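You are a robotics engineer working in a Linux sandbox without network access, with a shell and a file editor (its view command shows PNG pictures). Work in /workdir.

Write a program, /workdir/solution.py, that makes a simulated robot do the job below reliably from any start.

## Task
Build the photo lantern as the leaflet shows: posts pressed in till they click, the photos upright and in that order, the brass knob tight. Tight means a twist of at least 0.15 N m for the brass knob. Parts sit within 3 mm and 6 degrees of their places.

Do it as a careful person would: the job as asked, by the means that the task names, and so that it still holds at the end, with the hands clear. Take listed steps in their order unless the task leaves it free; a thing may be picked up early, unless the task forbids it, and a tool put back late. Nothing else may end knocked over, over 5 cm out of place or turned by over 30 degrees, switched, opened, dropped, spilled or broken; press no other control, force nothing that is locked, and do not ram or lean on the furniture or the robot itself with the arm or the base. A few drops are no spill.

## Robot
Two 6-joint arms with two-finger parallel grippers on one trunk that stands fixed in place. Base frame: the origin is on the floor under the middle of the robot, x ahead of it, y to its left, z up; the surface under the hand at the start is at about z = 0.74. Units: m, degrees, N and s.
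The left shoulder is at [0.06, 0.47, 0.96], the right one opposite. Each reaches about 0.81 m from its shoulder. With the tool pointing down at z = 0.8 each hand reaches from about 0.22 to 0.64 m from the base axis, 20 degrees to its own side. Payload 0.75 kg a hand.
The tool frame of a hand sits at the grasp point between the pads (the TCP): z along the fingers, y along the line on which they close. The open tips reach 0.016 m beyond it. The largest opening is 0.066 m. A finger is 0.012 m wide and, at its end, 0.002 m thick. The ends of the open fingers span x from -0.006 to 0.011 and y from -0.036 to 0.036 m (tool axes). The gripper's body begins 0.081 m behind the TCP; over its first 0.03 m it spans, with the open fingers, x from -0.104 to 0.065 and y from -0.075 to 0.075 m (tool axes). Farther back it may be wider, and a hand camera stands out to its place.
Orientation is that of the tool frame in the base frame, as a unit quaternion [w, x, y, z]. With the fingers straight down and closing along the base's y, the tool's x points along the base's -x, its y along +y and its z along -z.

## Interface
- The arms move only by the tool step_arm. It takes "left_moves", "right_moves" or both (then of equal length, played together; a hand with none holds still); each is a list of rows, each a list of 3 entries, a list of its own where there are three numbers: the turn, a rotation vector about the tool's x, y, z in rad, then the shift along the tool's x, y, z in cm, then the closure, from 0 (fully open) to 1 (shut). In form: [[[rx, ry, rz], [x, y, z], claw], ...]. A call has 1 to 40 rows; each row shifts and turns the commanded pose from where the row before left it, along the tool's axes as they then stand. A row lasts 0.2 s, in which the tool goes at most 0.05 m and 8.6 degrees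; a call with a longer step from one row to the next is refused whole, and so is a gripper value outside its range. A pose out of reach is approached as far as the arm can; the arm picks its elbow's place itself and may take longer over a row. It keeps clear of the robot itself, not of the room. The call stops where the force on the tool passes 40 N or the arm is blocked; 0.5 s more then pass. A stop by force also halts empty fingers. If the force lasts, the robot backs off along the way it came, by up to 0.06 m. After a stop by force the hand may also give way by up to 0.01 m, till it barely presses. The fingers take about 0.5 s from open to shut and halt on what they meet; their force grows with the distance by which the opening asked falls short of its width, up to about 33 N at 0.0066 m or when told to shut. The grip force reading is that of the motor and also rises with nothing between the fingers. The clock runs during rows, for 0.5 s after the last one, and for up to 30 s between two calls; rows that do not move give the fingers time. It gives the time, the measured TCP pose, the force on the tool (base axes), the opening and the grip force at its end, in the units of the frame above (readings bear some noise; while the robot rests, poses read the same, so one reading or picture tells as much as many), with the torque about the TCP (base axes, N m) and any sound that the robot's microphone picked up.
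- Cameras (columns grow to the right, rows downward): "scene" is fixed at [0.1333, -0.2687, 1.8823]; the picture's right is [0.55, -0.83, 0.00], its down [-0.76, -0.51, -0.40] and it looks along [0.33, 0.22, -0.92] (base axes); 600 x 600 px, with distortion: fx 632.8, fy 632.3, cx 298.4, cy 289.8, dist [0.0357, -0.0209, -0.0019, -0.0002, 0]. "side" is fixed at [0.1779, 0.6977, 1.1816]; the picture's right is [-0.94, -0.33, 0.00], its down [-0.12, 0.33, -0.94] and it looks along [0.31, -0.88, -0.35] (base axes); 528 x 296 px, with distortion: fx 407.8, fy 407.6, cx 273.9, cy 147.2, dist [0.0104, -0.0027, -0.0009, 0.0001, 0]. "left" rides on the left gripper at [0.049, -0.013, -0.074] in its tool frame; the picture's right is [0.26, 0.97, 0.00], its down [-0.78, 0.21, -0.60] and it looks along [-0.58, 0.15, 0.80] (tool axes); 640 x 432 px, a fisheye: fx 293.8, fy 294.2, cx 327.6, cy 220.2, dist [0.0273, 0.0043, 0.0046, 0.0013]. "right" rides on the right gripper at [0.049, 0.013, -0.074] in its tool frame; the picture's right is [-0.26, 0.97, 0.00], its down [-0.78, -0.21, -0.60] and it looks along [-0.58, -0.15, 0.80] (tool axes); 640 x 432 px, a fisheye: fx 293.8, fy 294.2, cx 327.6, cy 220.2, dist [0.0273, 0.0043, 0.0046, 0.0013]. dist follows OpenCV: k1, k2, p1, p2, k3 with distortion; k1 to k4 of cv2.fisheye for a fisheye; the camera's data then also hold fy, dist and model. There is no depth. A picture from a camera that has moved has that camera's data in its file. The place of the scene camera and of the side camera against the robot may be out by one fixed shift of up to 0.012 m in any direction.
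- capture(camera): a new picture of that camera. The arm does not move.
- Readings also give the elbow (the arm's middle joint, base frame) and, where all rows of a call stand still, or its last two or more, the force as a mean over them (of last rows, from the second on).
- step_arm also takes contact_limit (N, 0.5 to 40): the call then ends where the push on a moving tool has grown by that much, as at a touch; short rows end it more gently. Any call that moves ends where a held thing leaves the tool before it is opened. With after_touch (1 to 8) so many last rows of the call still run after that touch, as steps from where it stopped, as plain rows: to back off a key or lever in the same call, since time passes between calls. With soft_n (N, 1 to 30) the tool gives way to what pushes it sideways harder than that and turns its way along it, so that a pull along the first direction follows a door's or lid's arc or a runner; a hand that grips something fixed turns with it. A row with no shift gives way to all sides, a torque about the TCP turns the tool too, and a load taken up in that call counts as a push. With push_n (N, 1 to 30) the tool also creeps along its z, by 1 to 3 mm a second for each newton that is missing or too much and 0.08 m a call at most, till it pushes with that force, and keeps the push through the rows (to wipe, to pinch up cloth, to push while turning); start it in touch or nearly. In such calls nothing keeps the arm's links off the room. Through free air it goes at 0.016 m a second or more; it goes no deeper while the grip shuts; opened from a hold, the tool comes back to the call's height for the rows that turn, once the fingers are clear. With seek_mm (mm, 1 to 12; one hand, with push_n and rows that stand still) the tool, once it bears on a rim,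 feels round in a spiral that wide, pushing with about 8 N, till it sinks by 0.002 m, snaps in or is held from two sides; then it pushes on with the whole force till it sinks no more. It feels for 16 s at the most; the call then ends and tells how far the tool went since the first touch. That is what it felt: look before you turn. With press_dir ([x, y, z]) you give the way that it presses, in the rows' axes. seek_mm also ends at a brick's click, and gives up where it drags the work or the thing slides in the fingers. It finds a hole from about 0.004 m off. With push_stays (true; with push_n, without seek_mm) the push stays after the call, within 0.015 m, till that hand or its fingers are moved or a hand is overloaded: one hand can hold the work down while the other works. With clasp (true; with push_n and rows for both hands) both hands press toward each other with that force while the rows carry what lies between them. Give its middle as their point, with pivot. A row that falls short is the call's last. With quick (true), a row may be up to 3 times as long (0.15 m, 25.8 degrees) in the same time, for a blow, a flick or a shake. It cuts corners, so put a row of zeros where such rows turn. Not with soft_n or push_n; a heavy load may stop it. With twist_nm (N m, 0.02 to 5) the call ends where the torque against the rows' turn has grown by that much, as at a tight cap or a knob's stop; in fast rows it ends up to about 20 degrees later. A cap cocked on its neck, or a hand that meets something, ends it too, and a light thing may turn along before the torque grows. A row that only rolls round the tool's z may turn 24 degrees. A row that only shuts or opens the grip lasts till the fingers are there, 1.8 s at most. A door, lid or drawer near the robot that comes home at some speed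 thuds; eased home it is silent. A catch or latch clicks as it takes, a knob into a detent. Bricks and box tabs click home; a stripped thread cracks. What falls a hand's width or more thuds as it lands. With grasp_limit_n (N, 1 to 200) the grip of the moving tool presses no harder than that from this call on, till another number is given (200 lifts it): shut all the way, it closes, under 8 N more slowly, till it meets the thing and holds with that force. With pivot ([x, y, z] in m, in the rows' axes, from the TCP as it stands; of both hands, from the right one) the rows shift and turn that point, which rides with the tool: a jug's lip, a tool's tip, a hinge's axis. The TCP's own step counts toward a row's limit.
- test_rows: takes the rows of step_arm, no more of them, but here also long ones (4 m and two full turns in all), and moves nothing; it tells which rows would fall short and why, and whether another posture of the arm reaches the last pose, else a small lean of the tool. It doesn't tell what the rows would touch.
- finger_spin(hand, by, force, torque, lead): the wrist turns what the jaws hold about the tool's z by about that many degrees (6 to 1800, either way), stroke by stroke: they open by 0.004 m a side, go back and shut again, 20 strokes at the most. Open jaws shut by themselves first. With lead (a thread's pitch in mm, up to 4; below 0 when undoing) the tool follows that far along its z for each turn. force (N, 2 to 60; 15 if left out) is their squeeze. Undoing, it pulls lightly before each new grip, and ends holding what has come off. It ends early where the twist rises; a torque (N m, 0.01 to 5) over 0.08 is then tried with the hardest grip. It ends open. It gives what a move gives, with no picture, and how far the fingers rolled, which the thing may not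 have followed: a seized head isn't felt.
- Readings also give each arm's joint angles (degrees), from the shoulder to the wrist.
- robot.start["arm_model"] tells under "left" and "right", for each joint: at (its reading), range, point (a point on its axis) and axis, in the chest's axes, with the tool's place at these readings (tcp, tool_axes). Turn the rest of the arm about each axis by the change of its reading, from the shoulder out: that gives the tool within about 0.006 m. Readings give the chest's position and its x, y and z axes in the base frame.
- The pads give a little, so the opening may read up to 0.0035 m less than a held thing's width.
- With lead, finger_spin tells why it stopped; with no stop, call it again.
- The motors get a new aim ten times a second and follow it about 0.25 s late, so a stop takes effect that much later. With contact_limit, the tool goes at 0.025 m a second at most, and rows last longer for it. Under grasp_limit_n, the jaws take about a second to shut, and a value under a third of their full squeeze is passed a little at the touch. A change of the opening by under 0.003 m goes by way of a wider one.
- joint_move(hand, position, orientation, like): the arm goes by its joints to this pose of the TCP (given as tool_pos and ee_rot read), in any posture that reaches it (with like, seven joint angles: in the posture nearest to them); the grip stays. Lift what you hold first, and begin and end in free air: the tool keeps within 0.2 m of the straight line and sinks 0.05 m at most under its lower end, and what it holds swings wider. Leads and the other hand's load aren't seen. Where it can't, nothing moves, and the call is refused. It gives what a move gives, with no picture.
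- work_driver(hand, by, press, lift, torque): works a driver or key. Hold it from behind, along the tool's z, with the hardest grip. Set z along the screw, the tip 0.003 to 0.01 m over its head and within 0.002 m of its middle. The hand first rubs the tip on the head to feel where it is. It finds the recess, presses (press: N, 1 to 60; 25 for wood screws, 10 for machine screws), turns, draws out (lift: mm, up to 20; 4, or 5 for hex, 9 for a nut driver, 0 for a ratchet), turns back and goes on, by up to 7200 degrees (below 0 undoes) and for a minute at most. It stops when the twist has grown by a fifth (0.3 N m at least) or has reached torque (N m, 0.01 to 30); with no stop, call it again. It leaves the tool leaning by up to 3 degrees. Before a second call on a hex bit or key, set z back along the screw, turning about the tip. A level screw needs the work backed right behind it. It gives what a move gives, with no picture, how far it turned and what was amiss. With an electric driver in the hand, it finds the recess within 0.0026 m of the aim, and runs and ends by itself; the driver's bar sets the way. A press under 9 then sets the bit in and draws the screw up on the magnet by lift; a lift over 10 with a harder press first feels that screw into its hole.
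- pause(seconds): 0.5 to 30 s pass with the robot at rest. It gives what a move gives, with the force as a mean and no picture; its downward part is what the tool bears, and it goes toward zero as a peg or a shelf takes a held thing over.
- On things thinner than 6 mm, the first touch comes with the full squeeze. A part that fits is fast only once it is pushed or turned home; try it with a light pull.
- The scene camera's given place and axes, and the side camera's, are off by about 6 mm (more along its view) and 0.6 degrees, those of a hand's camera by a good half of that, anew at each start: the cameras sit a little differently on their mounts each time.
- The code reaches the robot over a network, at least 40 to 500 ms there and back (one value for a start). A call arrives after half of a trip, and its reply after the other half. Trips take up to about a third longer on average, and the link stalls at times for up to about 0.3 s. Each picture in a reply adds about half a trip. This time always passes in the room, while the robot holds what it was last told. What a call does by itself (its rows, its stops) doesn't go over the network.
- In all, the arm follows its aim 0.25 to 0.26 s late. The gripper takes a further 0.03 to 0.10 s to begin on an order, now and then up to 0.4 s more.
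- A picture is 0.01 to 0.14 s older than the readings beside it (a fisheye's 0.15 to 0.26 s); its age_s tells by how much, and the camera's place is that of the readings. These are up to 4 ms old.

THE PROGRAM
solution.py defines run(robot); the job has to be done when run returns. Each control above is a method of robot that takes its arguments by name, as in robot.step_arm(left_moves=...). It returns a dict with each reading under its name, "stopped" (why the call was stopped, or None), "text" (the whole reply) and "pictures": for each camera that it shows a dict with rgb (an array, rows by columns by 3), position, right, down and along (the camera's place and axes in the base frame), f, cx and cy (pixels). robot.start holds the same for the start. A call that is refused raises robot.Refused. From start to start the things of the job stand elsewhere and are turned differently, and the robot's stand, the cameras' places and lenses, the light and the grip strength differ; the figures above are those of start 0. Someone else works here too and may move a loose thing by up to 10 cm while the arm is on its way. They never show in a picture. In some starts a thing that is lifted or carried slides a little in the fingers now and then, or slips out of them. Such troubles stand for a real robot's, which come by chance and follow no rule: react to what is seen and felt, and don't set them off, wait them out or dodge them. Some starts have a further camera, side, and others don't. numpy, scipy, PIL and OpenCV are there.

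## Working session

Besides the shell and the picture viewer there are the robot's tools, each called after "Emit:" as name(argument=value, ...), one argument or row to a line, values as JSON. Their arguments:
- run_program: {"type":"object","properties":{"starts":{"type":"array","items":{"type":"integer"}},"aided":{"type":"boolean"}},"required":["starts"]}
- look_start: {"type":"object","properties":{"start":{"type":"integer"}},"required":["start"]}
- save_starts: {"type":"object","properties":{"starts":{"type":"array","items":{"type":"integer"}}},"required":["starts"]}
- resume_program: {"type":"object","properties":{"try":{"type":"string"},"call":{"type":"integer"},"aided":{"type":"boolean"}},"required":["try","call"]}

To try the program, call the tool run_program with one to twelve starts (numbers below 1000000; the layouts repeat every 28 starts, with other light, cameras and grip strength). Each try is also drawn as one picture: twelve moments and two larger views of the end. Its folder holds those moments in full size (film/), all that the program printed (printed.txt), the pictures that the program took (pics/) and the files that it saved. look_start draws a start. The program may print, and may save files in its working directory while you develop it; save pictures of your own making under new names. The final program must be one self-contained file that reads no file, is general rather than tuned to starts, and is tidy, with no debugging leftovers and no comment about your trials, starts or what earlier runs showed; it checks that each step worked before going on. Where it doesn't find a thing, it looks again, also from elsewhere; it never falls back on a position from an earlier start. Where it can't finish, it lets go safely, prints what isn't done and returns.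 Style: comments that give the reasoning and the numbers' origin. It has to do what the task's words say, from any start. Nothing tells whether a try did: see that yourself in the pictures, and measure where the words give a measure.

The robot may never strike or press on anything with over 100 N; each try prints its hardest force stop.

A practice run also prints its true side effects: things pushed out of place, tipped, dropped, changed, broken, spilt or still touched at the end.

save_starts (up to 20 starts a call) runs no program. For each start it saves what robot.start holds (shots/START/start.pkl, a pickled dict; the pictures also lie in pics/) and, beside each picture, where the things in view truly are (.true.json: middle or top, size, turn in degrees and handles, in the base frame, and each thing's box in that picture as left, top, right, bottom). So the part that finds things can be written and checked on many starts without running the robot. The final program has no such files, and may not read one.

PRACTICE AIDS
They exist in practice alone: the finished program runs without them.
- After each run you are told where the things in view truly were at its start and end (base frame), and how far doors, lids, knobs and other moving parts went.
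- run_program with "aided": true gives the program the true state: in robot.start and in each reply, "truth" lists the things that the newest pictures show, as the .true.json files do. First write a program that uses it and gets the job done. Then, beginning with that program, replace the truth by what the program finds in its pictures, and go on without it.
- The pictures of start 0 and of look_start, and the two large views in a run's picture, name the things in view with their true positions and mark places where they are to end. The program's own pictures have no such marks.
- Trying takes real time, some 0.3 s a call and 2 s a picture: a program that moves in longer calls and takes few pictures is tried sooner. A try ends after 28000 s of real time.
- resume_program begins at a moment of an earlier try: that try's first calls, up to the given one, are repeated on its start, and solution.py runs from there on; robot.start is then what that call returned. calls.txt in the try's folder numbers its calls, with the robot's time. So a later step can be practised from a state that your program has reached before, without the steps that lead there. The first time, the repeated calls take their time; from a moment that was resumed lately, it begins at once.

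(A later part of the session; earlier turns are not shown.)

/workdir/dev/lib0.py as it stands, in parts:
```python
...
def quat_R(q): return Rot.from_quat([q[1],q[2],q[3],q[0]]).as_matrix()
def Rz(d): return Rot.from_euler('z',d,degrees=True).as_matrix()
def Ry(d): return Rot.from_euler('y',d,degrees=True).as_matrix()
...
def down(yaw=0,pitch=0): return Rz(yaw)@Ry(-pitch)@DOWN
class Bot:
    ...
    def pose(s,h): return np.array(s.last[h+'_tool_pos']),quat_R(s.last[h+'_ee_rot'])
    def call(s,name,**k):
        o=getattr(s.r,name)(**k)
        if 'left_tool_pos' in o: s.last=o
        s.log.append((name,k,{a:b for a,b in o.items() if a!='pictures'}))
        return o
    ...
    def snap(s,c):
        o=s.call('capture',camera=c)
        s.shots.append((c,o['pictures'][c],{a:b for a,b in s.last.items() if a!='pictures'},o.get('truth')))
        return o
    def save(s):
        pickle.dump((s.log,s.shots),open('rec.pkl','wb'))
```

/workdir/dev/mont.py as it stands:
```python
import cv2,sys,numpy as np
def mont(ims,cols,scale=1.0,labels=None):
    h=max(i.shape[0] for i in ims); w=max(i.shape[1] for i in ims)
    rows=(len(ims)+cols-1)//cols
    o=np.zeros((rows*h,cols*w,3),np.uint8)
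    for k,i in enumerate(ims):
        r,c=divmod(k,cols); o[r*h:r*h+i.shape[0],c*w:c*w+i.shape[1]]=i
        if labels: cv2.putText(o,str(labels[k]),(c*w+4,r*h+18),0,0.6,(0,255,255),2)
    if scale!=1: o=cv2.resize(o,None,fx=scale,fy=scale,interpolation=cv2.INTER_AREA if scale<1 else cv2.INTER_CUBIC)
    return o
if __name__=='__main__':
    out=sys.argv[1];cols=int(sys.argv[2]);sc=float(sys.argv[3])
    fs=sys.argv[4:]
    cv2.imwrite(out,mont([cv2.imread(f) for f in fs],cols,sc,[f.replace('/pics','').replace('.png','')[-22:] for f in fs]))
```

```bash
cd /workdir; ls runs/003_start0 runs/003_start0/*/ ; head -c 7000 runs/003_start0/printed.txt; head -c 1500 runs/003_start0/calls.txt
```

```text
runs/003_start0:
calls.txt
film
film.png
pics
printed.txt
rec.pkl
solution.py

runs/003_start0/film/:
00_0s.png
01_6s.png
02_11s.png
03_11s.png
04_16s.png
05_22s.png
06_29s.png
07_34s.png
08_40s.png
09_40s.png
10_44s.png
11_44s.png

runs/003_start0/pics/:
000_left.json
000_left.png
000_right.json
000_right.png
000_scene.json
000_scene.png
000_side.json
000_side.png
002_left.json
002_left.png
008_left.json
008_left.png
010_left.json
010_left.png
013_left.json
013_left.png
015_left.json
015_left.png
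019_left.json
019_left.png
021_left.json
021_left.png
024_left.json
024_left.png
026_left.json
026_left.png
031_left.json
031_left.png
034_left.json
034_left.png
039_right.json
039_right.png
041_right.json
041_right.png
043_right.json
043_right.png
045_right.json
045_right.png
049_right.json
049_right.png
051_right.json
051_right.png
054_right.json
054_right.png
056_right.json
056_right.png
058_scene.json
058_scene.png
['Refused', 'start']
go left [0.5  0.1  1.05] err mm [-4.   2.1 -1.5] deg [-0.42  0.62  0.13] None 1.7 [-6.2, 4.9, -3.2] []
t: 1.7
left_tool_pos: [0.496, 0.1021, 1.0485]
left_ee_rot: [0.168, 0.084, 0.982, -0.019]
left_contact_force: [-6.2, 4.9, -3.2]
left_torque: [0.02, 0.04, 0.04]
left_width: 0.066
left_grasp_force: 0.0
left_joint angles: [43.8, 34.8, 0.0, 42.9, -10.4, 85.9, 33.2]
left_elbow: [0.2191, 0.3178, 1.1721]
right_tool_pos: [0.3112, -0.7335, 1.044]
right_ee_rot: [-0.013, 0.0, 1.0, 0.012]
right_contact_force: [0.7, -1.2, 0.7]
right_torque: [0.0, -0.01, -0.03]
right_width: 0.066
right_grasp_force: 0.1
right_joint angles: [-46.3, 2.3, 0.0, 90.2, -0.2, 89.6, -46.3]
right_elbow: [0.11, -0.5219, 1.2572]
left joints allow a turn about the tool's z of: [200.0, -140.0]
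chest position: [-0.0001, 0.0, 0.96]
chest axes: [[1.0, 0.0, 0.0], [0.0, 1.0, 0.0], [0.0, 0.0, 1.0]]
dict_keys(['stopped', 'text', 't', 'left_tool_pos', 'left_ee_rot', 'left_contact_force', 'left_torque', 'left_width', 'left_grasp_force', 'left_joint angles', 'left_elbow', 'right_tool_pos', 'right_ee_rot', 'right_contact_force', 'right_torque', 'right_width', 'right_grasp_force', 'right_joint angles', 'right_elbow', "left joints allow a turn about the tool's z of", 'chest position', 'chest axes', 'truth', 'pictures'])
taken
dict_keys(['stopped', 'text', 'taken', 'truth', 'pictures'])
[0.4971, 0.1015, 1.049] [0.17, 0.084, 0.982, -0.02] 2.8
[0.4972, 0.1015, 1.0491] [0.17, 0.084, 0.982, -0.02] 3.6
[0.4974, 0.1014, 1.0493] [0.171, 0.084, 0.982, -0.02] 4.5
go left [0.68 0.14 1.02] err mm [-133.6  -28.8   25.6] deg [-0.    3.39 -7.4 ] None 5.6 [-3.5, 2.0, -1.7] []
go left [0.66 0.14 0.94] err mm [-87.6 -18.9  71.5] deg [ 0.21  3.53 -5.71] None 7.1 [-3.0, 1.9, -0.4] []
go left [0.66 0.14 1.02] err mm [-85.4 -20.1 -10.8] deg [ 0.05  3.19 -5.51] None 8.1 [0.7, 0.0, 0.1] []
go left [0.68 0.04 1.02] err mm [-105.4   80.   -11.1] deg [0.32 3.17 4.49] None 8.9 [0.9, -0.5, 0.9] []
go left [0.66 0.04 0.94] err mm [-83.4  79.3  64.7] deg [0.56 3.04 4.43] None 10.0 [0.4, -0.1, 0.6] []
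go left [0.66 0.04 1.02] err mm [-83.1  78.8 -17. ] deg [0.59 3.03 4.32] None 11.0 [0.2, 0.2, 0.4] []
go left [ 0.68 -0.06  1.02] err mm [-103.1  178.8  -17.2] deg [ 0.85  2.98 14.31] None 11.8 [0.2, -0.2, 0.1] []
go left [ 0.66 -0.06  0.94] err mm [-81.  177.2  57.5] deg [ 0.83  2.85 14.31] None 13.0 [0.4, -1.1, -1.2] []
go left [ 0.66 -0.06  1.02] err mm [-82.5 178.2 -23.3] deg [ 1.29  3.24 14.16] None 14.0 [-0.5, 1.1, -1.3] []
go left [0.5 0.  1. ] err mm [ 77.3 116.8  -6.1] deg [ -6.12 -20.6   23.54] None 14.8 [0.6, -0.9, -0.8] []
go left [ 0.52 -0.02  0.84] err mm [ 52.8 130.3 145.3] deg [ -8.43 -18.82  36.23] None 15.9 [2.3, -1.1, -0.4] []
go left [0.5  0.   0.95] err mm [ 68.2 110.4  40.8] deg [ -8.2  -18.26  35.21] None 16.9 [-0.4, -0.3, 1.1] []
go left [0.35  0.115 0.95 ] err mm [ 3.9 -1.9 -8. ] deg [ 0.34 -0.34 -0.23] None 18.9 [4.0, -4.0, 0.2] []
go left [0.35  0.115 0.85 ] err mm [ 0.  -4.9 17.7] deg [-1.49 -1.15  0.23] None 20.1 [0.9, -1.1, 1.1] []
go left [0.44  0.115 0.83 ] err mm [-8.1  4.3 -5.8] deg [0.45 1.05 0.15] None 21.6 [-2.8, 3.3, -0.1] []
go left [0.4   0.115 1.   ] err mm [  4.   -0.9 -19.6] deg [1.6  0.57 0.  ] None 23.4 [-0.2, 1.1, -1.8] []
go left [0.33 0.45 1.05] err mm [ 1.  -0.6  6.2] deg [-2.29 -0.69  0.  ] None 25.9 [3.2, 0.8, 2.0] []
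go right [ 0.45 -0.3   1.  ] err mm [-0.6 -4.3  0.5] deg [-0.8   0.11 -0.34] None 28.9 [-4.8, -2.3, -1.6] []
go right [ 0.59 -0.22  0.91] err mm [0.6 2.7 4.6] deg [ 0.11 -0.57  0.11] None 30.9 [-2.5, -1.5, 0.5] []
go right [ 0.56 -0.22  0.84] err mm [ -5.7  -5.8 -24.7] deg [-1.51  3.12  0.21] None 32.5 [6.4, 4.0, -2.0] []
go right [ 0.56 -0.22  0.8 ] err mm [2.1 2.4 2. ] deg [ 0.04 -0.62 -0.23] None 33.9 [5.4, 3.3, -1.9] []
go right [ 0.5  -0.22  0.9 ] err mm [-3.7 -1.3 -5.6] deg [ 0.   -0.57  0.34] None 35.4 [-0.5, -0.2, -1.6] []
go right [ 0.37  -0.153  0.8  ] err mm [ 5.2  2.6 12.5] deg [ 0.04 -0.67 -0.46] None 37.0 [1.1, 4.0, -1.7] []
go right [ 0.35  -0.245  0.83 ] err mm [-1.   2.3 -2.4] deg [ 0.57 -0.46  0.57] None 38.6 [2.8, 2.7, -2.3] []
go right [ 0.39  -0.377  0.8  ] err mm [2.7 2.  1.6] deg [ 0.25  0.48 -0.21] None 40.3 [3.0, 1.7, -1.0] []
go right [ 0.55  -0.426  0.82 ] err mm [-3.6 -1.6  7.2] deg [ 0.71 -1.02 -0.17] None 42.1 [-4.6, -0.3, 0.1] []
go right [ 0.45  -0.426  1.   ] err mm [  0.8   0.5 -12.8] deg [-0.34  1.72  0.23] None 44.1 [-0.6, -0.7, -1.6] []
1 1.7 s step_arm
2 1.9 s capture
3 2.8 s step_arm
4 3.6 s step_arm
5 4.5 s step_arm
6 5.6 s step_arm
7 5.8 s capture
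8 7.1 s step_arm
9 7.2 s capture
10 8.1 s step_arm
11 8.9 s step_arm
12 9.1 s capture
13 10.0 s step_arm
14 10.1 s capture
15 11.0 s step_arm
16 11.8 s step_arm
17 12.0 s capture
18 13.0 s step_arm
19 13.1 s capture
20 14.0 s step_arm
21 14.8 s step_arm
22 15.0 s capture
23 15.9 s step_arm
24 16.0 s capture
25 16.9 s step_arm
26 18.9 s step_arm
27 20.1 s step_arm
28 20.3 s capture
29 21.6 s step_arm
30 21.8 s capture
31 23.4 s step_arm
32 25.9 s step_arm
33 28.9 s step_arm
34 29.1 s capture
35 30.9 s step_arm
36 31.1 s capture
37 32.5 s step_arm
38 32.7 s capture
39 33.9 s step_arm
40 34.0 s capture
41 35.4 s step_arm
42 37.0 s step_arm
43 37.1 s capture
44 38.6 s step_arm
45 38.7 s capture
46 40.3 s step_arm
47 40.4 s capture
48 42.1 s step_arm
49 42.3 s capture
50 44.1 s step_arm
51 44.2 s capture
```

View /workdir/runs/003_start0/film.png

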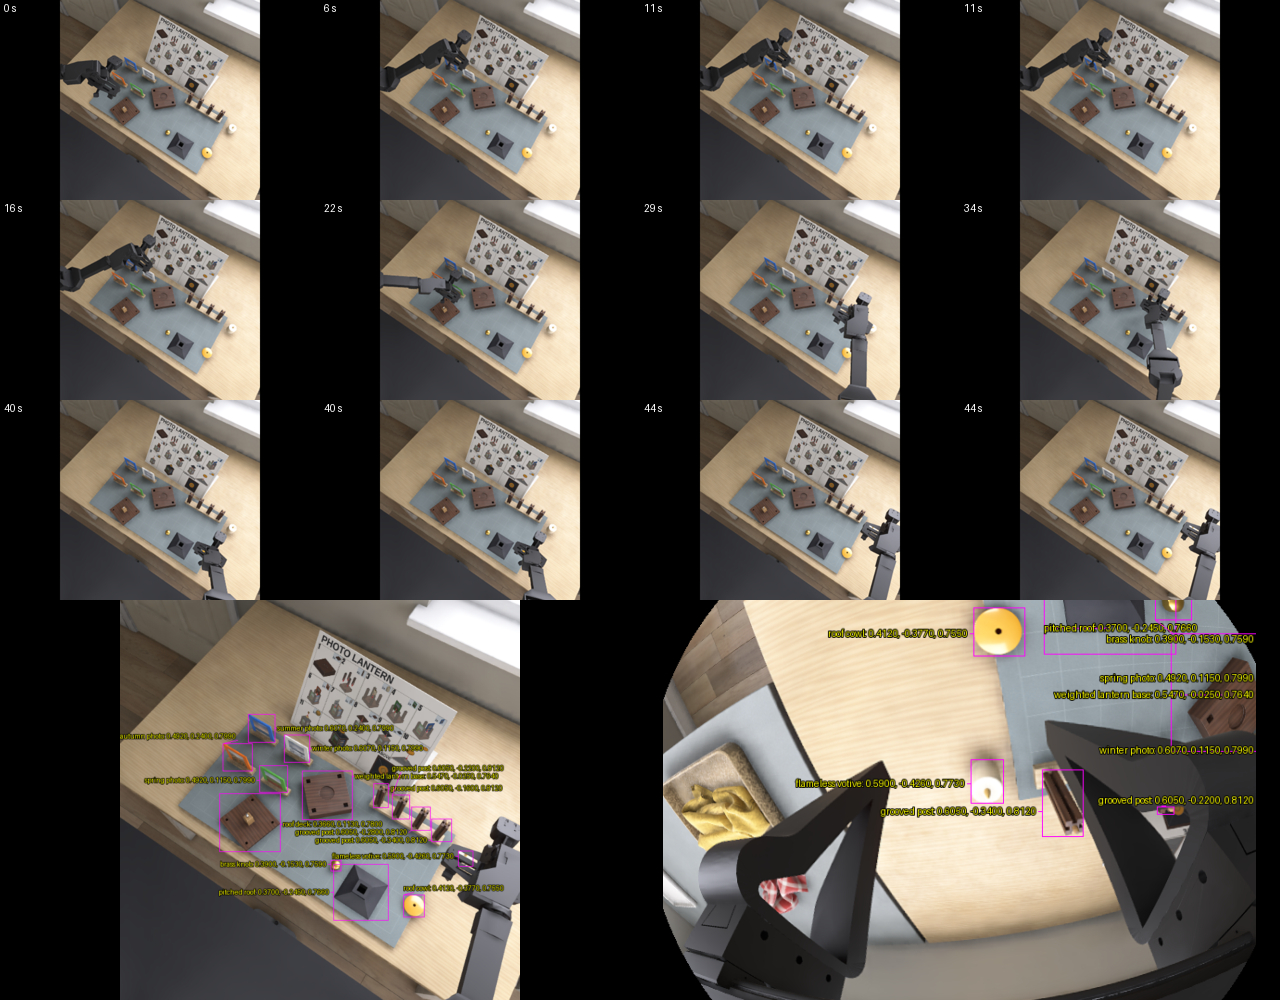

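```bash
cd /workdir; python3 - <<'E'
import pickle
log,shots=pickle.load(open('runs/003_start0/rec.pkl','rb'))
for i in (5,7,10,20,22):
    n,k,o=log[i]
    print(i,len(k['left_moves']),[l for l in o['text'].split('\n') if not l.startswith(('right','chest'))])
E
python3 dev/mont.py tmp/a.png 3 1 $(ls runs/003_start0/pics/*_left.png | sed -n '2p;4p;9p;10p;11p;12p');python3 dev/mont.py tmp/b.png 3 1 $(ls runs/003_start0/pics/*_right.png | tail -n 8)
```

```text
5 5 ['t: 5.6', 'left_tool_pos: [0.5464, 0.1112, 1.0456]', 'left_ee_rot: [0.187, 0.063, 0.98, -0.014]', 'left_contact_force: [-3.5, 2.0, -1.7]', 'left_torque: [-0.09, -0.04, -0.02]', 'left_width: 0.066', 'left_grasp_force: 0.1', 'left_joint angles: [40.1, 49.4, 0.0, 16.8, -11.4, 95.2, 29.8]', 'left_elbow: [0.2642, 0.2982, 1.1099]', 'left hand out of reach, approached as far as the arm can: row 2 (row 2: the arm is stretched; short by 0.026 m and 2.0 degrees)', "left joints allow a turn about the tool's z of: [200.0, -140.0]"]
7 4 ['t: 7.1', 'left_tool_pos: [0.5724, 0.1211, 1.0115]', 'left_ee_rot: [0.186, 0.049, 0.981, -0.009]', 'left_contact_force: [-3.0, 1.9, -0.4]', 'left_torque: [0.07, 0.1, 0.04]', 'left_width: 0.066', 'left_grasp_force: 0.1', 'left_joint angles: [37.9, 53.9, 0.0, 14.9, -11.3, 92.9, 29.6]', 'left_elbow: [0.279, 0.2999, 1.0889]', 'left hand out of reach, approached as far as the arm can: row 2 (row 2: the arm is stretched; short by 0.04 m and 2.0 degrees)', "left joints allow a turn about the tool's z of: [200.0, -140.0]"]
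10 4 ['t: 8.9', 'left_tool_pos: [0.5746, 0.12, 1.0089]', 'left_ee_rot: [0.189, 0.047, 0.981, -0.01]', 'left_contact_force: [0.9, -0.5, 0.9]', 'left_torque: [0.01, 0.11, -0.03]', 'left_width: 0.066', 'left_grasp_force: 0.0', 'left_joint angles: [37.9, 55.1, 0.0, 13.0, -11.4, 93.2, 29.8]', 'left_elbow: [0.281, 0.2981, 1.083]', 'left hand out of reach, approached as far as the arm can: row 1 (row 1: the arm is stretched; short by 0.033 m and 1.0 degrees)', "left joints allow a turn about the tool's z of: [200.0, -140.0]"]
20 5 ['t: 14.8', 'left_tool_pos: [0.5773, 0.1168, 0.9939]', 'left_ee_rot: [0.185, 0.053, 0.981, -0.005]', 'left_contact_force: [0.6, -0.9, -0.8]', 'left_torque: [0.06, 0.03, 0.05]', 'left_width: 0.066', 'left_grasp_force: 0.0', 'left_joint angles: [37.9, 57.3, 0.0, 11.6, -11.4, 93.1, 29.3]', 'left_elbow: [0.2841, 0.2949, 1.0721]', 'left hand out of reach, approached as far as the arm can: row 1 (row 1: the arm is stretched; short by 0.026 m and 6.0 degrees)', "left joints allow a turn about the tool's z of: [200.0, -140.0]"]
22 6 ['t: 15.9', 'left_tool_pos: [0.5728, 0.1103, 0.9853]', 'left_ee_rot: [0.176, 0.072, 0.982, -0.005]', 'left_contact_force: [2.3, -1.1, -0.4]', 'left_torque: [0.07, 0.02, 0.06]', 'left_width: 0.066', 'left_grasp_force: 0.0', 'left_joint angles: [38.4, 56.2, 0.0, 15.3, -10.7, 91.2, 28.1]', 'left_elbow: [0.2811, 0.294, 1.078]', 'left hand out of reach, approached as far as the arm can: row 1 (row 1: the arm is stretched; short by 0.022 m and 5.0 degrees)', "left joints allow a turn about the tool's z of: [200.0, -140.0]"]
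```

View /workdir/tmp/a.png

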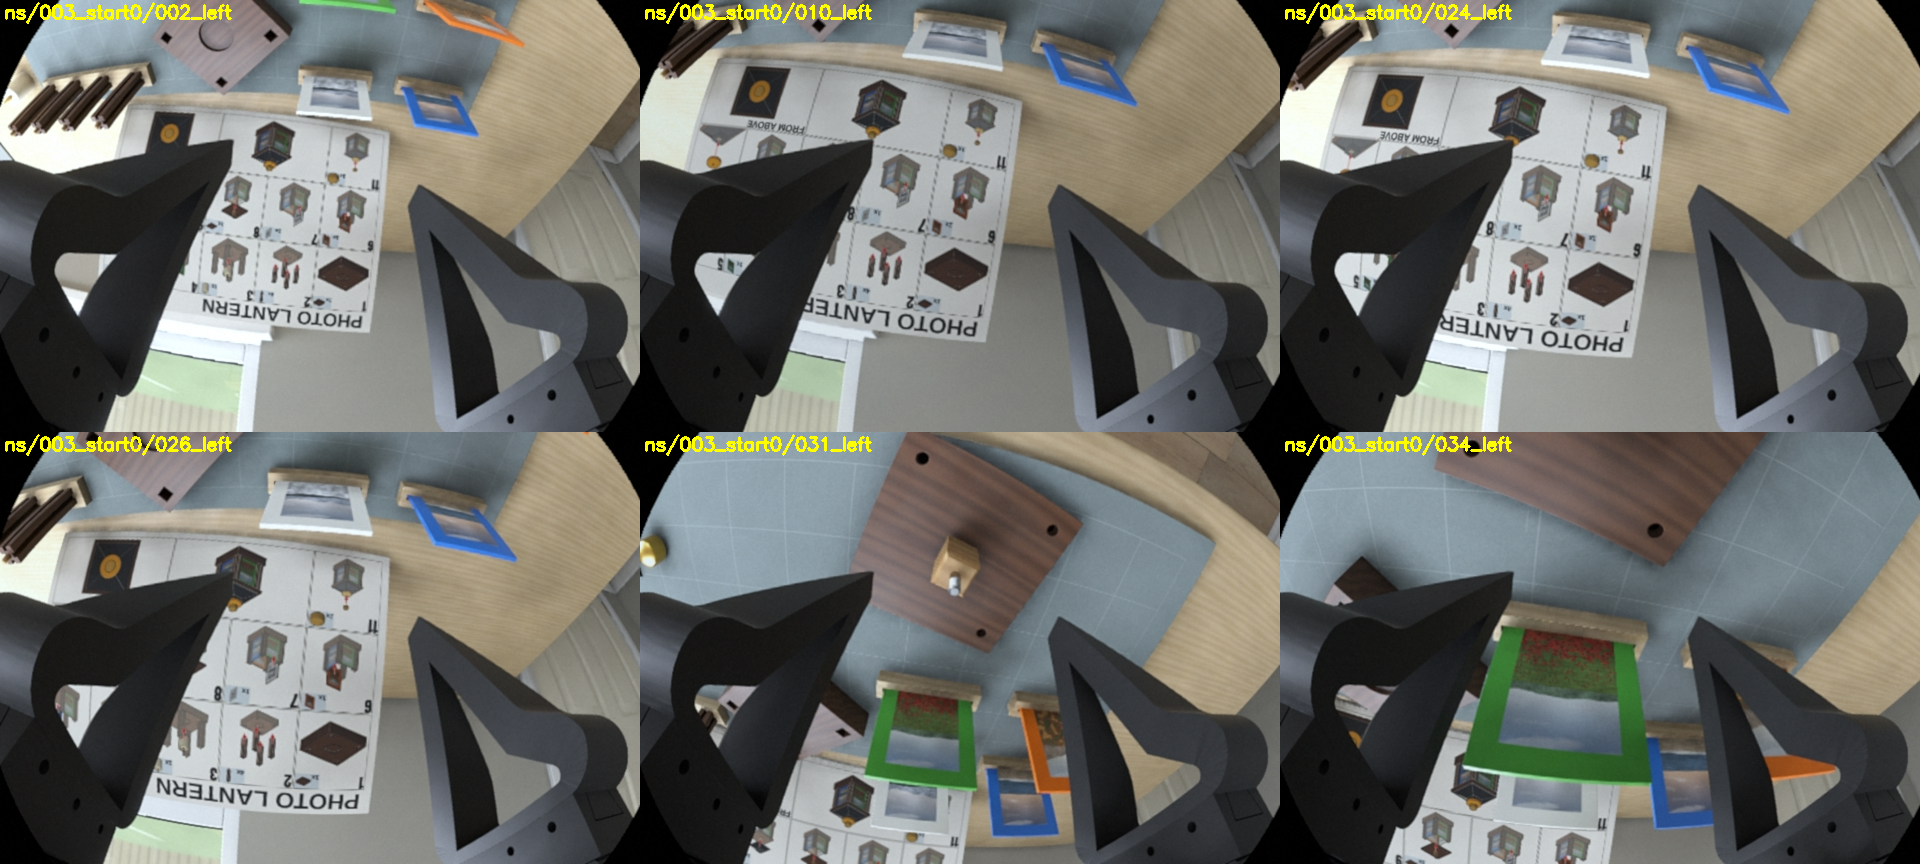

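View /workdir/tmp/b.png

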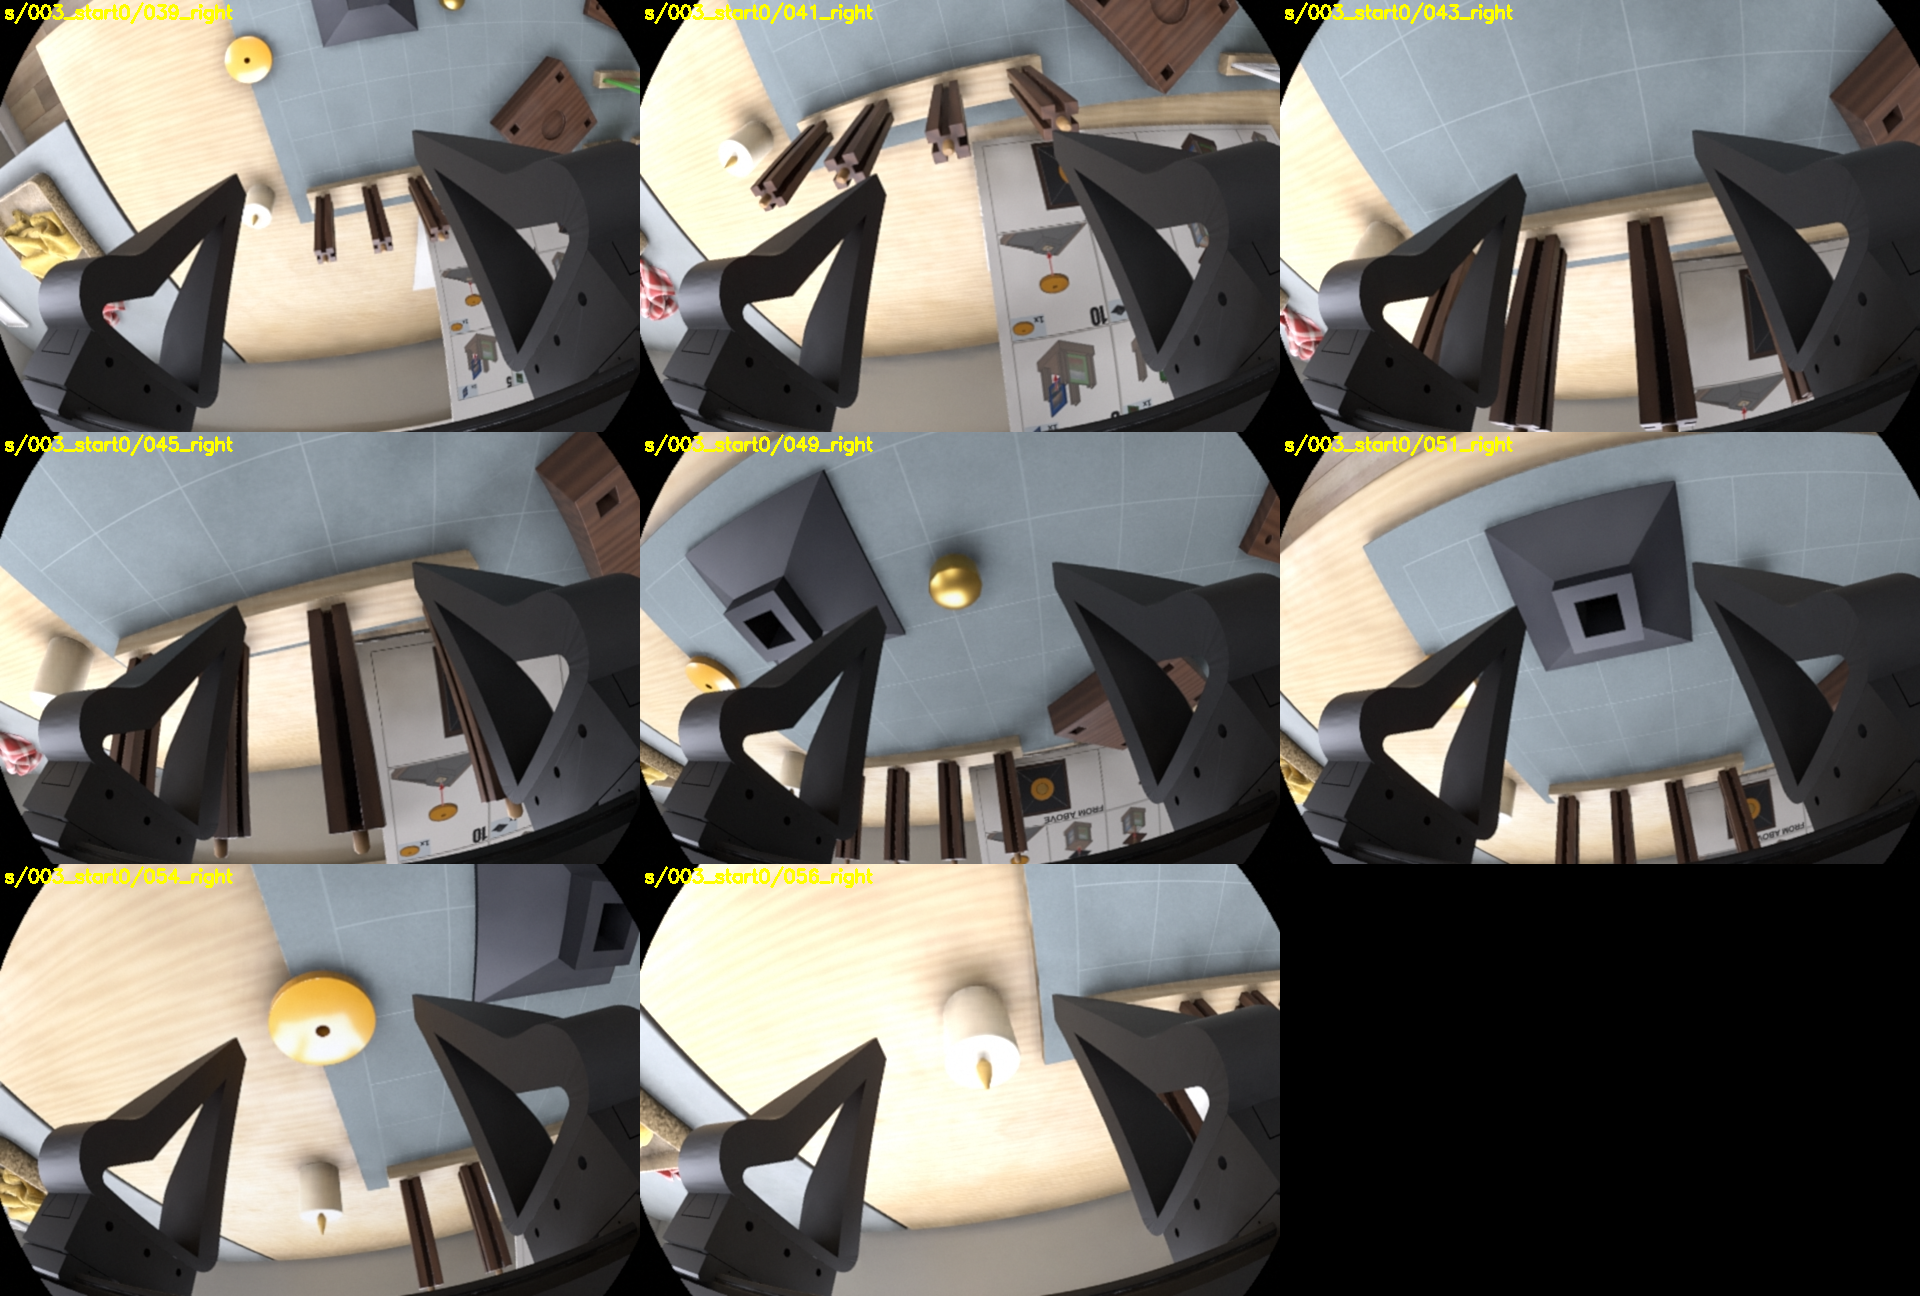

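```bash
cd /workdir; cat > dev/kin0.py <<'E'
SHOULDER={'left':np.array([0.06,0.47,0.96]),'right':np.array([0.06,-0.47,0.96])}
UP,FORE,HAND,BEND=0.3059,0.300,0.1997,11.23
LIM=np.array([[-175,175],[-104,70],[2,178],[-175,175],[-105,126],[-175,175.]])
SGN={'left':np.array([-1,1,1,-1,1,-1.]),'right':np.ones(6)}
def fk(h,q,full=False):
    R1=Rz(q[0]);R2=R1@Ry(q[1]);e=SHOULDER[h]+R1@Ry(q[1]+BEND)@[0,0,UP]
    R3=R2@Ry(q[2]);w=e+R3[:,2]*FORE;R4=R3@Rz(q[3]);R5=R4@Ry(q[4]);R=R5@Rz(q[5]);p=w+R[:,2]*HAND
    if not full: return p,R
    ax=[np.array([0,0,1.]),R1[:,1],R1[:,1],R3[:,2],R4[:,1],R[:,2]];pt=[SHOULDER[h],SHOULDER[h],e,w,w,w]
    J=np.array([np.r_[np.cross(a,p-c),a] for a,c in zip(ax,pt)]).T
    return p,R,J,e,w
def ik(h,p,R):
    d=p-R[:,2]*HAND-SHOULDER[h];L=np.linalg.norm(d)
    if L>UP+FORE-1e-5: return None
    q0=np.degrees(np.arctan2(d[1],d[0]))
    el=np.degrees(np.arccos((L*L-UP*UP-FORE*FORE)/(2*UP*FORE)))
    a=np.degrees(np.arccos(d[2]/L)-np.arccos((L*L+UP*UP-FORE*FORE)/(2*L*UP)))
    q1=a-BEND;q2=el+BEND
    M=(Rz(q0)@Ry(q1+q2)).T@R
    q4=np.degrees(np.arccos(np.clip(M[2,2],-1,1)));q3=np.degrees(np.arctan2(M[1,2],M[0,2]));q5=np.degrees(np.arctan2(M[2,1],-M[2,0]))
    return np.array([q0,q1,q2,q3,q4,q5])
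def joints(o,h): return np.array(o[h+'_joint angles'])[[0,1,3,4,5,6]]*SGN[h]
E
cat dev/lib0.py dev/kin0.py > dev/l0.py; python3 - <<'E'
import sys; sys.path.insert(0,'dev')
from l0 import *
np.set_printoptions(precision=2,suppress=True,linewidth=200)
log,shots=pickle.load(open('runs/003_start0/rec.pkl','rb'))
for n,k,o in log:
    if n!='step_arm': continue
    h=list(k)[0][:-6]
    q=joints(o,h);p,R,J,e,w=fk(h,q,1)
    pm,Rm=np.array(o[h+'_tool_pos']),quat_R(o[h+'_ee_rot'])
    print(h[0],q,(p-pm)*1000,np.degrees(Rot.from_matrix(R@Rm.T).as_rotvec()),'tau',J.T@np.r_[o[h+'_contact_force'],o[h+'_torque']])
E
```

```text
l [-43.8  34.8  42.9  10.4  85.9 -33.2] [-0.46  0.05 -0.59] [ 0.17  0.05 -0.04] tau [-0.11  1.17  2.14 -0.2   1.73 -0.03]
l [-43.7  35.   42.4  10.4  85.8 -33.1] [0.32 0.22 0.07] [ 0.06 -0.03 -0.04] tau [ 0.23  1.49  2.31 -0.09  1.74  0.03]
l [-43.7  35.   42.4  10.4  85.8 -33.1] [ 0.22  0.22 -0.03] [ 0.06 -0.03 -0.04] tau [0.54 0.52 1.59 0.08 1.49 0.01]
l [-43.7  35.   42.3  10.4  85.8 -33.1] [0.18 0.17 0.38] [-0.    0.01 -0.04] tau [ 0.32  0.99  1.74 -0.04  1.39 -0.01]
l [-40.1  49.4  16.8  11.4  95.2 -29.8] [ 0.31  0.34 -0.19] [ 0.09  0.01 -0.03] tau [-0.3   0.6   0.74 -0.19  0.77 -0.01]
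l [-37.9  53.9  14.9  11.3  92.9 -29.6] [-0.32 -0.22 -0.36] [ 0.17  0.1  -0.15] tau [-0.03  0.19  0.53 -0.02  0.82 -0.02]
l [-37.9  55.1  13.   11.4  93.2 -29.7] [-0.31 -0.32 -0.  ] [ 0.11  0.07 -0.18] tau [ 0.26  0.06  0.02  0.06 -0.01  0.  ]
l [-37.9  55.1  13.   11.4  93.2 -29.8] [-0.31 -0.42  0.3 ] [ 0.07  0.08 -0.08] tau [ 0.03 -0.42 -0.29 -0.02 -0.16  0.03]
l [-37.9  55.8  12.6  11.6  92.9 -29.7] [-0.28 -0.42 -0.26] [ 0.04  0.08 -0.09] tau [ 0.13 -0.28 -0.15  0.05 -0.02 -0.02]
l [-37.9  56.   12.5  11.6  92.8 -29.7] [-0.1  -0.29 -0.02] [0.02 0.07 0.  ] tau [ 0.15 -0.12 -0.01  0.05  0.09  0.04]
l [-37.9  55.9  12.7  11.6  92.7 -29.7] [-0.1  -0.28  0.18] [ 0.03  0.07 -0.01] tau [-0.    0.04  0.03  0.    0.03 -0.01]
l [-37.9  56.6  12.5  11.6  92.2 -29.7] [-0.29 -0.15 -0.4 ] [ 0.07  0.19 -0.1 ] tau [-0.4   0.74  0.28 -0.16 -0.16 -0.03]
l [-37.9  56.2  13.4  11.6  92.2 -29.5] [ 0.02 -0.23 -0.61] [ 0.05  0.13 -0.13] tau [ 0.37  0.7   0.46  0.05  0.21 -0.  ]
l [-37.9  57.3  11.6  11.4  93.1 -29.3] [-0.03  0.46 -0.19] [-0.02  0.19  0.01] tau [-0.2   0.6   0.25 -0.07 -0.08 -0.03]
l [-38.4  56.2  15.3  10.7  91.2 -28.1] [ 0.23  0.38 -0.07] [-0.02  0.04 -0.06] tau [ 0.32  0.37 -0.03  0.13 -0.38 -0.03]
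l [-38.6  57.1  12.2  10.3  93.8 -26.9] [ 0.   -0.5   0.13] [-0.03  0.05 -0.06] tau [-0.28 -0.6  -0.27 -0.03  0.05  0.  ]
l [-50.7  22.8  81.1   0.5  76.1 -50.6] [ 0.29  0.14 -0.25] [-0.04 -0.03  0.01] tau [ 0.21 -0.2  -1.59  0.14 -1.13  0.04]
l [-51.1  26.5  90.1  -0.1  61.5 -51.2] [-0.08  0.11  0.32] [-0.04  0.02 -0.08] tau [-0.01 -0.59 -0.73  0.02 -0.24  0.01]
l [-46.   36.7  81.9   8.2  55.8 -50.4] [-0.14 -0.35 -0.11] [0.04 0.   0.01] tau [ 0.29  0.76  1.63 -0.07  0.99 -0.04]
l [-46.2  29.7  62.3   0.6  89.5 -46.1] [0.12 0.08 0.62] [-0.11  0.04 -0.11] tau [ 0.31  0.84  0.69  0.13  0.14 -0.  ]
l [ -2.6 -17.  108.6  -2.3  87.7  -2.4] [-0.07  0.28  0.25] [-0.03  0.09 -0.12] tau [ 0.31 -0.27 -1.29  0.19 -0.67 -0.03]
r [23.4 13.3 83.9 -0.7 83.2 23.7] [-0.01  0.17  0.51] [ 0.01 -0.02  0.13] tau [-0.05  0.39  1.67 -0.01  0.99 -0.05]
r [ 25.5  62.7  13.8  -0.1 102.9  25.4] [0.04 0.03 0.42] [ 0.06 -0.01 -0.04] tau [-0.15 -0.26  0.13 -0.1   0.48 -0.01]
r [27.9 45.4 67.2 -5.1 62.2 29.8] [-0.17 -0.34 -0.56] [-0.04  0.1  -0.07] tau [ 0.42  0.04 -1.74  0.08 -1.43 -0.  ]
r [ 30.3  41.6  79.6 -15.4  41.8  40.4] [0.29 0.24 0.53] [ 0.05 -0.02  0.12] tau [ 0.25  0.12 -1.51 -0.05 -1.03  0.02]
r [29.8 32.9 73.6 -0.3 73.  29.5] [0.15 0.1  0.27] [-0.   -0.    0.04] tau [ 0.03  0.73  0.51 -0.03  0.    0.01]
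r [ 49.   27.5 101.8 -11.5  44.3  57.3] [-0.58 -0.06 -0.17] [ 0.02  0.06 -0.04] tau [ 0.89  0.27 -0.95  0.21 -0.69  0.01]
r [ 38.1  16.9 115.6   0.2  46.8  37.3] [ 0.16  0.07 -0.19] [-0.03 -0.01  0.09] tau [ 0.15  0.22 -1.15  0.04 -0.88 -0.01]
r [ 17.4  14.2 128.2  -5.3  28.6  22.2] [ 0.07  0.03 -0.02] [ 0.1   0.08 -0.11] tau [ 0.29 -0.1  -1.16  0.03 -0.55 -0.02]
r [ 5.1 29.9 94.  -0.5 45.2  5.6] [-0.24 -0.25 -0.21] [-0.06  0.13  0.04] tau [ 0.06  0.52  1.61  0.02  0.86 -0.01]
r [ 6.5  9.  92.6 -0.1 80.2  6.2] [ 0.09 -0.31 -0.09] [0.05 0.06 0.09] tau [-0.28  0.5   0.52 -0.1   0.01  0.03]
```

```bash
cd /workdir; cat > dev/bot1.py <<'E'
np.set_printoptions(precision=2,suppress=True,linewidth=200)
class Bot1(Bot):
    def __init__(s,robot):
        super().__init__(robot)
        s.cmd={h:s.pose(h) for h in SHOULDER}
    def play(s,h,poses,**k):
        for i in range(0,len(poses),40):
            rows=[]
            for p,R in poses[i:i+40]:
                p0,R0=s.cmd[h]
                rows.append([list(Rot.from_matrix(R0.T@R).as_rotvec()),list(R0.T@(p-p0)*100),s.claw[h]]);s.cmd[h]=(np.array(p),R)
            o=s.call('step_arm',**{h+'_moves':rows},**k)
            s.log[-1][2]['cmd']=s.cmd[h]
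            if 'out of reach' in o['text'] or o['stopped']:
                print('!!',o['stopped'],[l for l in o['text'].split('\n') if 'reach' in l]);break
        return o
    def line(s,h,p,R,step=0.04,deg=8,hold=0,**k):
        p=np.array(p,float);p0,R0=s.cmd[h];rv=Rot.from_matrix(R0.T@R).as_rotvec()
        n=max(1,int(np.ceil(max(np.linalg.norm(p-p0)/step,np.degrees(np.linalg.norm(rv))/deg))))
        return s.play(h,[(p0+(p-p0)*t,R0@Rot.from_rotvec(rv*t).as_matrix()) for t in np.arange(1,n+1)/n]+[(p,R)]*hold,**k)
    def jm(s,h,q,hold=0):
        q0=ik(h,*s.cmd[h]);q=np.array(q,float);n=max(1,int(np.ceil((np.abs(q-q0)*[2.2,2.2,1.4,1,1,1]).sum()/8)))
        return s.play(h,[fk(h,q0+(q-q0)*t) for t in np.arange(1,n+1)/n]+[fk(h,q)]*hold)
    def show(s,h,tag=''):
        p,R=s.pose(h);pc,Rc=s.cmd[h];qc=ik(h,pc,Rc)
        print(tag,s.last['t'],'q',joints(s.last,h),'dq',joints(s.last,h)-qc,'dp',(p-pc)*1000,'F',s.last[h+'_contact_force'])
E
cat dev/lib0.py dev/kin0.py dev/bot1.py > solution.py; cat >> solution.py <<'E'
def run(robot):
    b=Bot1(robot)
    try:
        b.line('left',[0.33,0.45,1.05],down(0))
        h='right'
        q=ik(h,np.array([0.44,-0.1,0.93]),down(45,10))
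        b.jm(h,q);b.show(h,'arr')
        for i in range(3): b.jm(h,q,hold=9);b.show(h,'hold')
        for j in range(6):
            for d in (0.25,0.5,1,2,4,3.75,3.5,3,2,0):
                qq=q.copy();qq[j]+=d;b.jm(h,qq);b.show(h,'j%d %5.2f'%(j,d))
        p,R=fk(h,q)
        for d in ([0,0,.06],[0,0,0],[0,0,-.05],[0,0,0],[.04,0,0],[0,0,0],[-.04,0,0],[0,0,0]):
            b.line(h,p+d,R,step=.01);b.show(h,str(d));b.line(h,p+d,R,hold=10);b.show(h,'   hold')
        for h,s in (('right',1),('left',-1)):
            for az,z in ((28,1.03),(35,1.03),(42,1.03)):
                q=ik(h,np.r_[SHOULDER[h][:2]+0.76*np.array([np.cos(np.radians(az)),s*np.sin(np.radians(az))])*(1 if az<30 else 1.035),z],down(s*az,75)@Rz(-s*165))
                print(q)
                b.jm(h,q,hold=2);b.show(h);b.snap(h)
            b.jm(h,ik(h,np.array([0.33,-s*0.45,1.08]),down(0)))
    finally: b.save()
E
```

```text
(no output)
```

Emit:
run_program(
  starts=[0],
  aided=true,
)

```text
start 0: the program crashed; ended at 118 s after 85 calls; force stops 0; side effects: none; picture: runs/004_start0/film.png
truly, at the start (base frame, m): weighted lantern base middle [0.547, -0.025, 0.764], turned -47.0 degrees; flameless votive middle [0.59, -0.426, 0.773], turned -114.0 degrees; spring photo middle [0.492, 0.115, 0.799], turned -90.0 degrees; summer photo middle [0.607, 0.24, 0.799], turned -90.0 degrees; autumn photo middle [0.492, 0.24, 0.799], turned -90.0 degrees; winter photo middle [0.607, 0.115, 0.799], turned -90.0 degrees; roof deck middle [0.366, 0.113, 0.78], turned 75.0 degrees; pitched roof middle [0.37, -0.245, 0.766], turned -90.0 degrees; roof cowl middle [0.412, -0.377, 0.755], turned -135.0 degrees; grooved post middle [0.605, -0.16, 0.812], turned -90.0 degrees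; grooved post middle [0.605, -0.22, 0.812], turned -90.0 degrees; grooved post middle [0.605, -0.28, 0.812], turned -90.0 degrees; grooved post middle [0.605, -0.34, 0.812], turned -90.0 degrees; brass knob middle [0.39, -0.153, 0.759], turned 114.0 degrees; lantern project board middle [0.47, -0.035, 0.751], turned -90.0 degrees; yellow baby t-shirt middle [0.553, -0.928, 0.765], its own corners (two of the hem, then the upper outer ends) [[0.509, -0.907, 0.746], [0.541, -0.911, 0.747], [0.491, -0.898, 0.748], [0.584, -0.982, 0.746]], the middle of its top edge [0.561, -0.859, 0.747], 28% lying open
truly, at the end (base frame, m): weighted lantern base middle [0.547, -0.025, 0.764], turned -47.0 degrees; flameless votive middle [0.59, -0.426, 0.773], turned -114.0 degrees; spring photo middle [0.492, 0.115, 0.799], turned -90.0 degrees; summer photo middle [0.607, 0.24, 0.799], turned -90.0 degrees; autumn photo middle [0.492, 0.24, 0.799], turned -90.0 degrees; winter photo middle [0.607, 0.115, 0.799], turned -90.0 degrees; roof deck middle [0.366, 0.113, 0.78], turned 75.0 degrees; pitched roof middle [0.37, -0.245, 0.766], turned -90.0 degrees; roof cowl middle [0.412, -0.377, 0.755], turned -135.0 degrees; grooved post middle [0.605, -0.16, 0.812], turned -90.0 degrees; grooved post middle [0.605, -0.22, 0.812], turned -90.0 degrees; grooved post middle [0.605, -0.28, 0.812], turned -90.0 degrees; grooved post middle [0.605, -0.34, 0.812], turned -90.0 degrees; brass knob middle [0.39, -0.153, 0.759], turned 114.0 degrees; lantern leaflet middle [0.776, -0.011, 0.873], turned -95.0 degrees; lantern project board middle [0.47, -0.035, 0.751], turned -90.0 degrees
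0.22  0.82 -0.39 -1.25  0.37  0.36] dp [ 1.7 -2.  -6.1] F [0.7, 1.2, 1.7]
[0, 0, -0.05] 83.0 q [44.4 33.4 76.6 -1.1 60.5 -0.4] dq [ 0.22  0.33 -0.25 -1.26  0.43  0.49] dp [ 0.9 -2.3 -2.1] F [0.7, -0.2, 1.6]
   hold 85.8 q [44.4 33.6 76.7 -1.1 60.4 -0.4] dq [ 0.22  0.53 -0.15 -1.26  0.33  0.49] dp [ 0.6 -2.5 -3.9] F [-0.4, 0.2, 1.9]
[0, 0, 0] 87.7 q [44.3 32.5 73.2 -1.2 67.6 -0.4] dq [ 0.12  2.32  1.31 -1.35 -0.33  0.46] dp [ -2.7  -6.6 -28.7] F [0.7, 0.6, -2.0]
   hold 90.5 q [44.3 32.4 73.  -1.2 67.7 -0.4] dq [ 0.12  2.22  1.11 -1.35 -0.23  0.46] dp [ -2.4  -6.2 -26.6] F [0.4, 0.6, -2.7]
[0.04, 0, 0] 92.0 q [41.6 37.  61.5 -0.7 72.4 -3.4] dq [ 0.46  0.18  1.08 -1.4  -0.38  0.61] dp [-2.7 -1.9 -7.6] F [-5.2, -4.8, -0.3]
   hold 94.8 q [41.6 37.1 61.2 -0.7 72.5 -3.4] dq [ 0.46  0.28  0.78 -1.4  -0.28  0.61] dp [-2.  -1.7 -7.3] F [-4.8, -3.5, -1.7]
[0, 0, 0] 96.2 q [44.3 33.2 71.2 -1.1 68.4 -0.5] dq [ 0.12  3.02 -0.69 -1.25  0.47  0.36] dp [  1.   -2.5 -24.4] F [4.8, 4.0, -0.5]
   hold 99.1 q [44.4 33.1 71.4 -1.1 68.4 -0.4] dq [ 0.22  2.92 -0.49 -1.25  0.47  0.46] dp [  0.5  -2.6 -24.4] F [4.6, 4.1, 0.3]
[-0.04, 0, 0] 100.5 q [47.5 27.1 81.3 -1.7 64.4  3. ] dq [-0.1   2.5   0.17 -1.2   0.12  0.22] dp [  1.3  -5.4 -22.9] F [4.5, 4.3, -0.5]
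   hold 103.3 q [47.5 27.  81.5 -1.7 64.4  3. ] dq [-0.1   2.4   0.37 -1.2   0.12  0.22] dp [  0.8  -5.6 -22.6] F [4.0, 3.9, -0.9]
[0, 0, 0] 104.8 q [44.6 29.9 73.6 -1.3 67.4 -0.2] dq [ 0.42 -0.28  1.71 -1.45 -0.53  0.66] dp [-3.8 -4.7 -7.1] F [-4.5, -4.2, -1.0]
   hold 107.6 q [44.5 30.1 73.2 -1.2 67.5 -0.3] dq [ 0.32 -0.08  1.31 -1.35 -0.43  0.56] dp [-2.6 -4.2 -7.1] F [-3.2, -3.7, -0.9]
[  28.     50.02   44.85    0.     10.13 -165.  ]
 117.8 q [  28.2   50.4   45.6   -1.9   10.3 -164.1] dq [ 0.2   0.38  0.75 -1.9   0.17  0.9 ] dp [ -1.84   1.1  -11.9 ] F [-7.2, -3.9, 0.4]
None
Traceback (most recent call last):
  File "solution.py", line 104, in run
    b.jm(h,q,hold=2);b.show(h);b.snap(h)
    ~~~~^^^^^^^^^^^^
  File "solution.py", line 81, in jm
    q0=ik(h,*s.cmd[h]);q=np.array(q,float);n=max(1,int(np.ceil((np.abs(q-q0)*[2.2,2.2,1.4,1,1,1]).sum()/8)))
                                                   ~~~^^^^^^^^^^^^^^^^^^^^^^^^^^^^^^^^^^^^^^^^^^^^^^^^^^^^^
ValueError: cannot convert float NaN to integer
```

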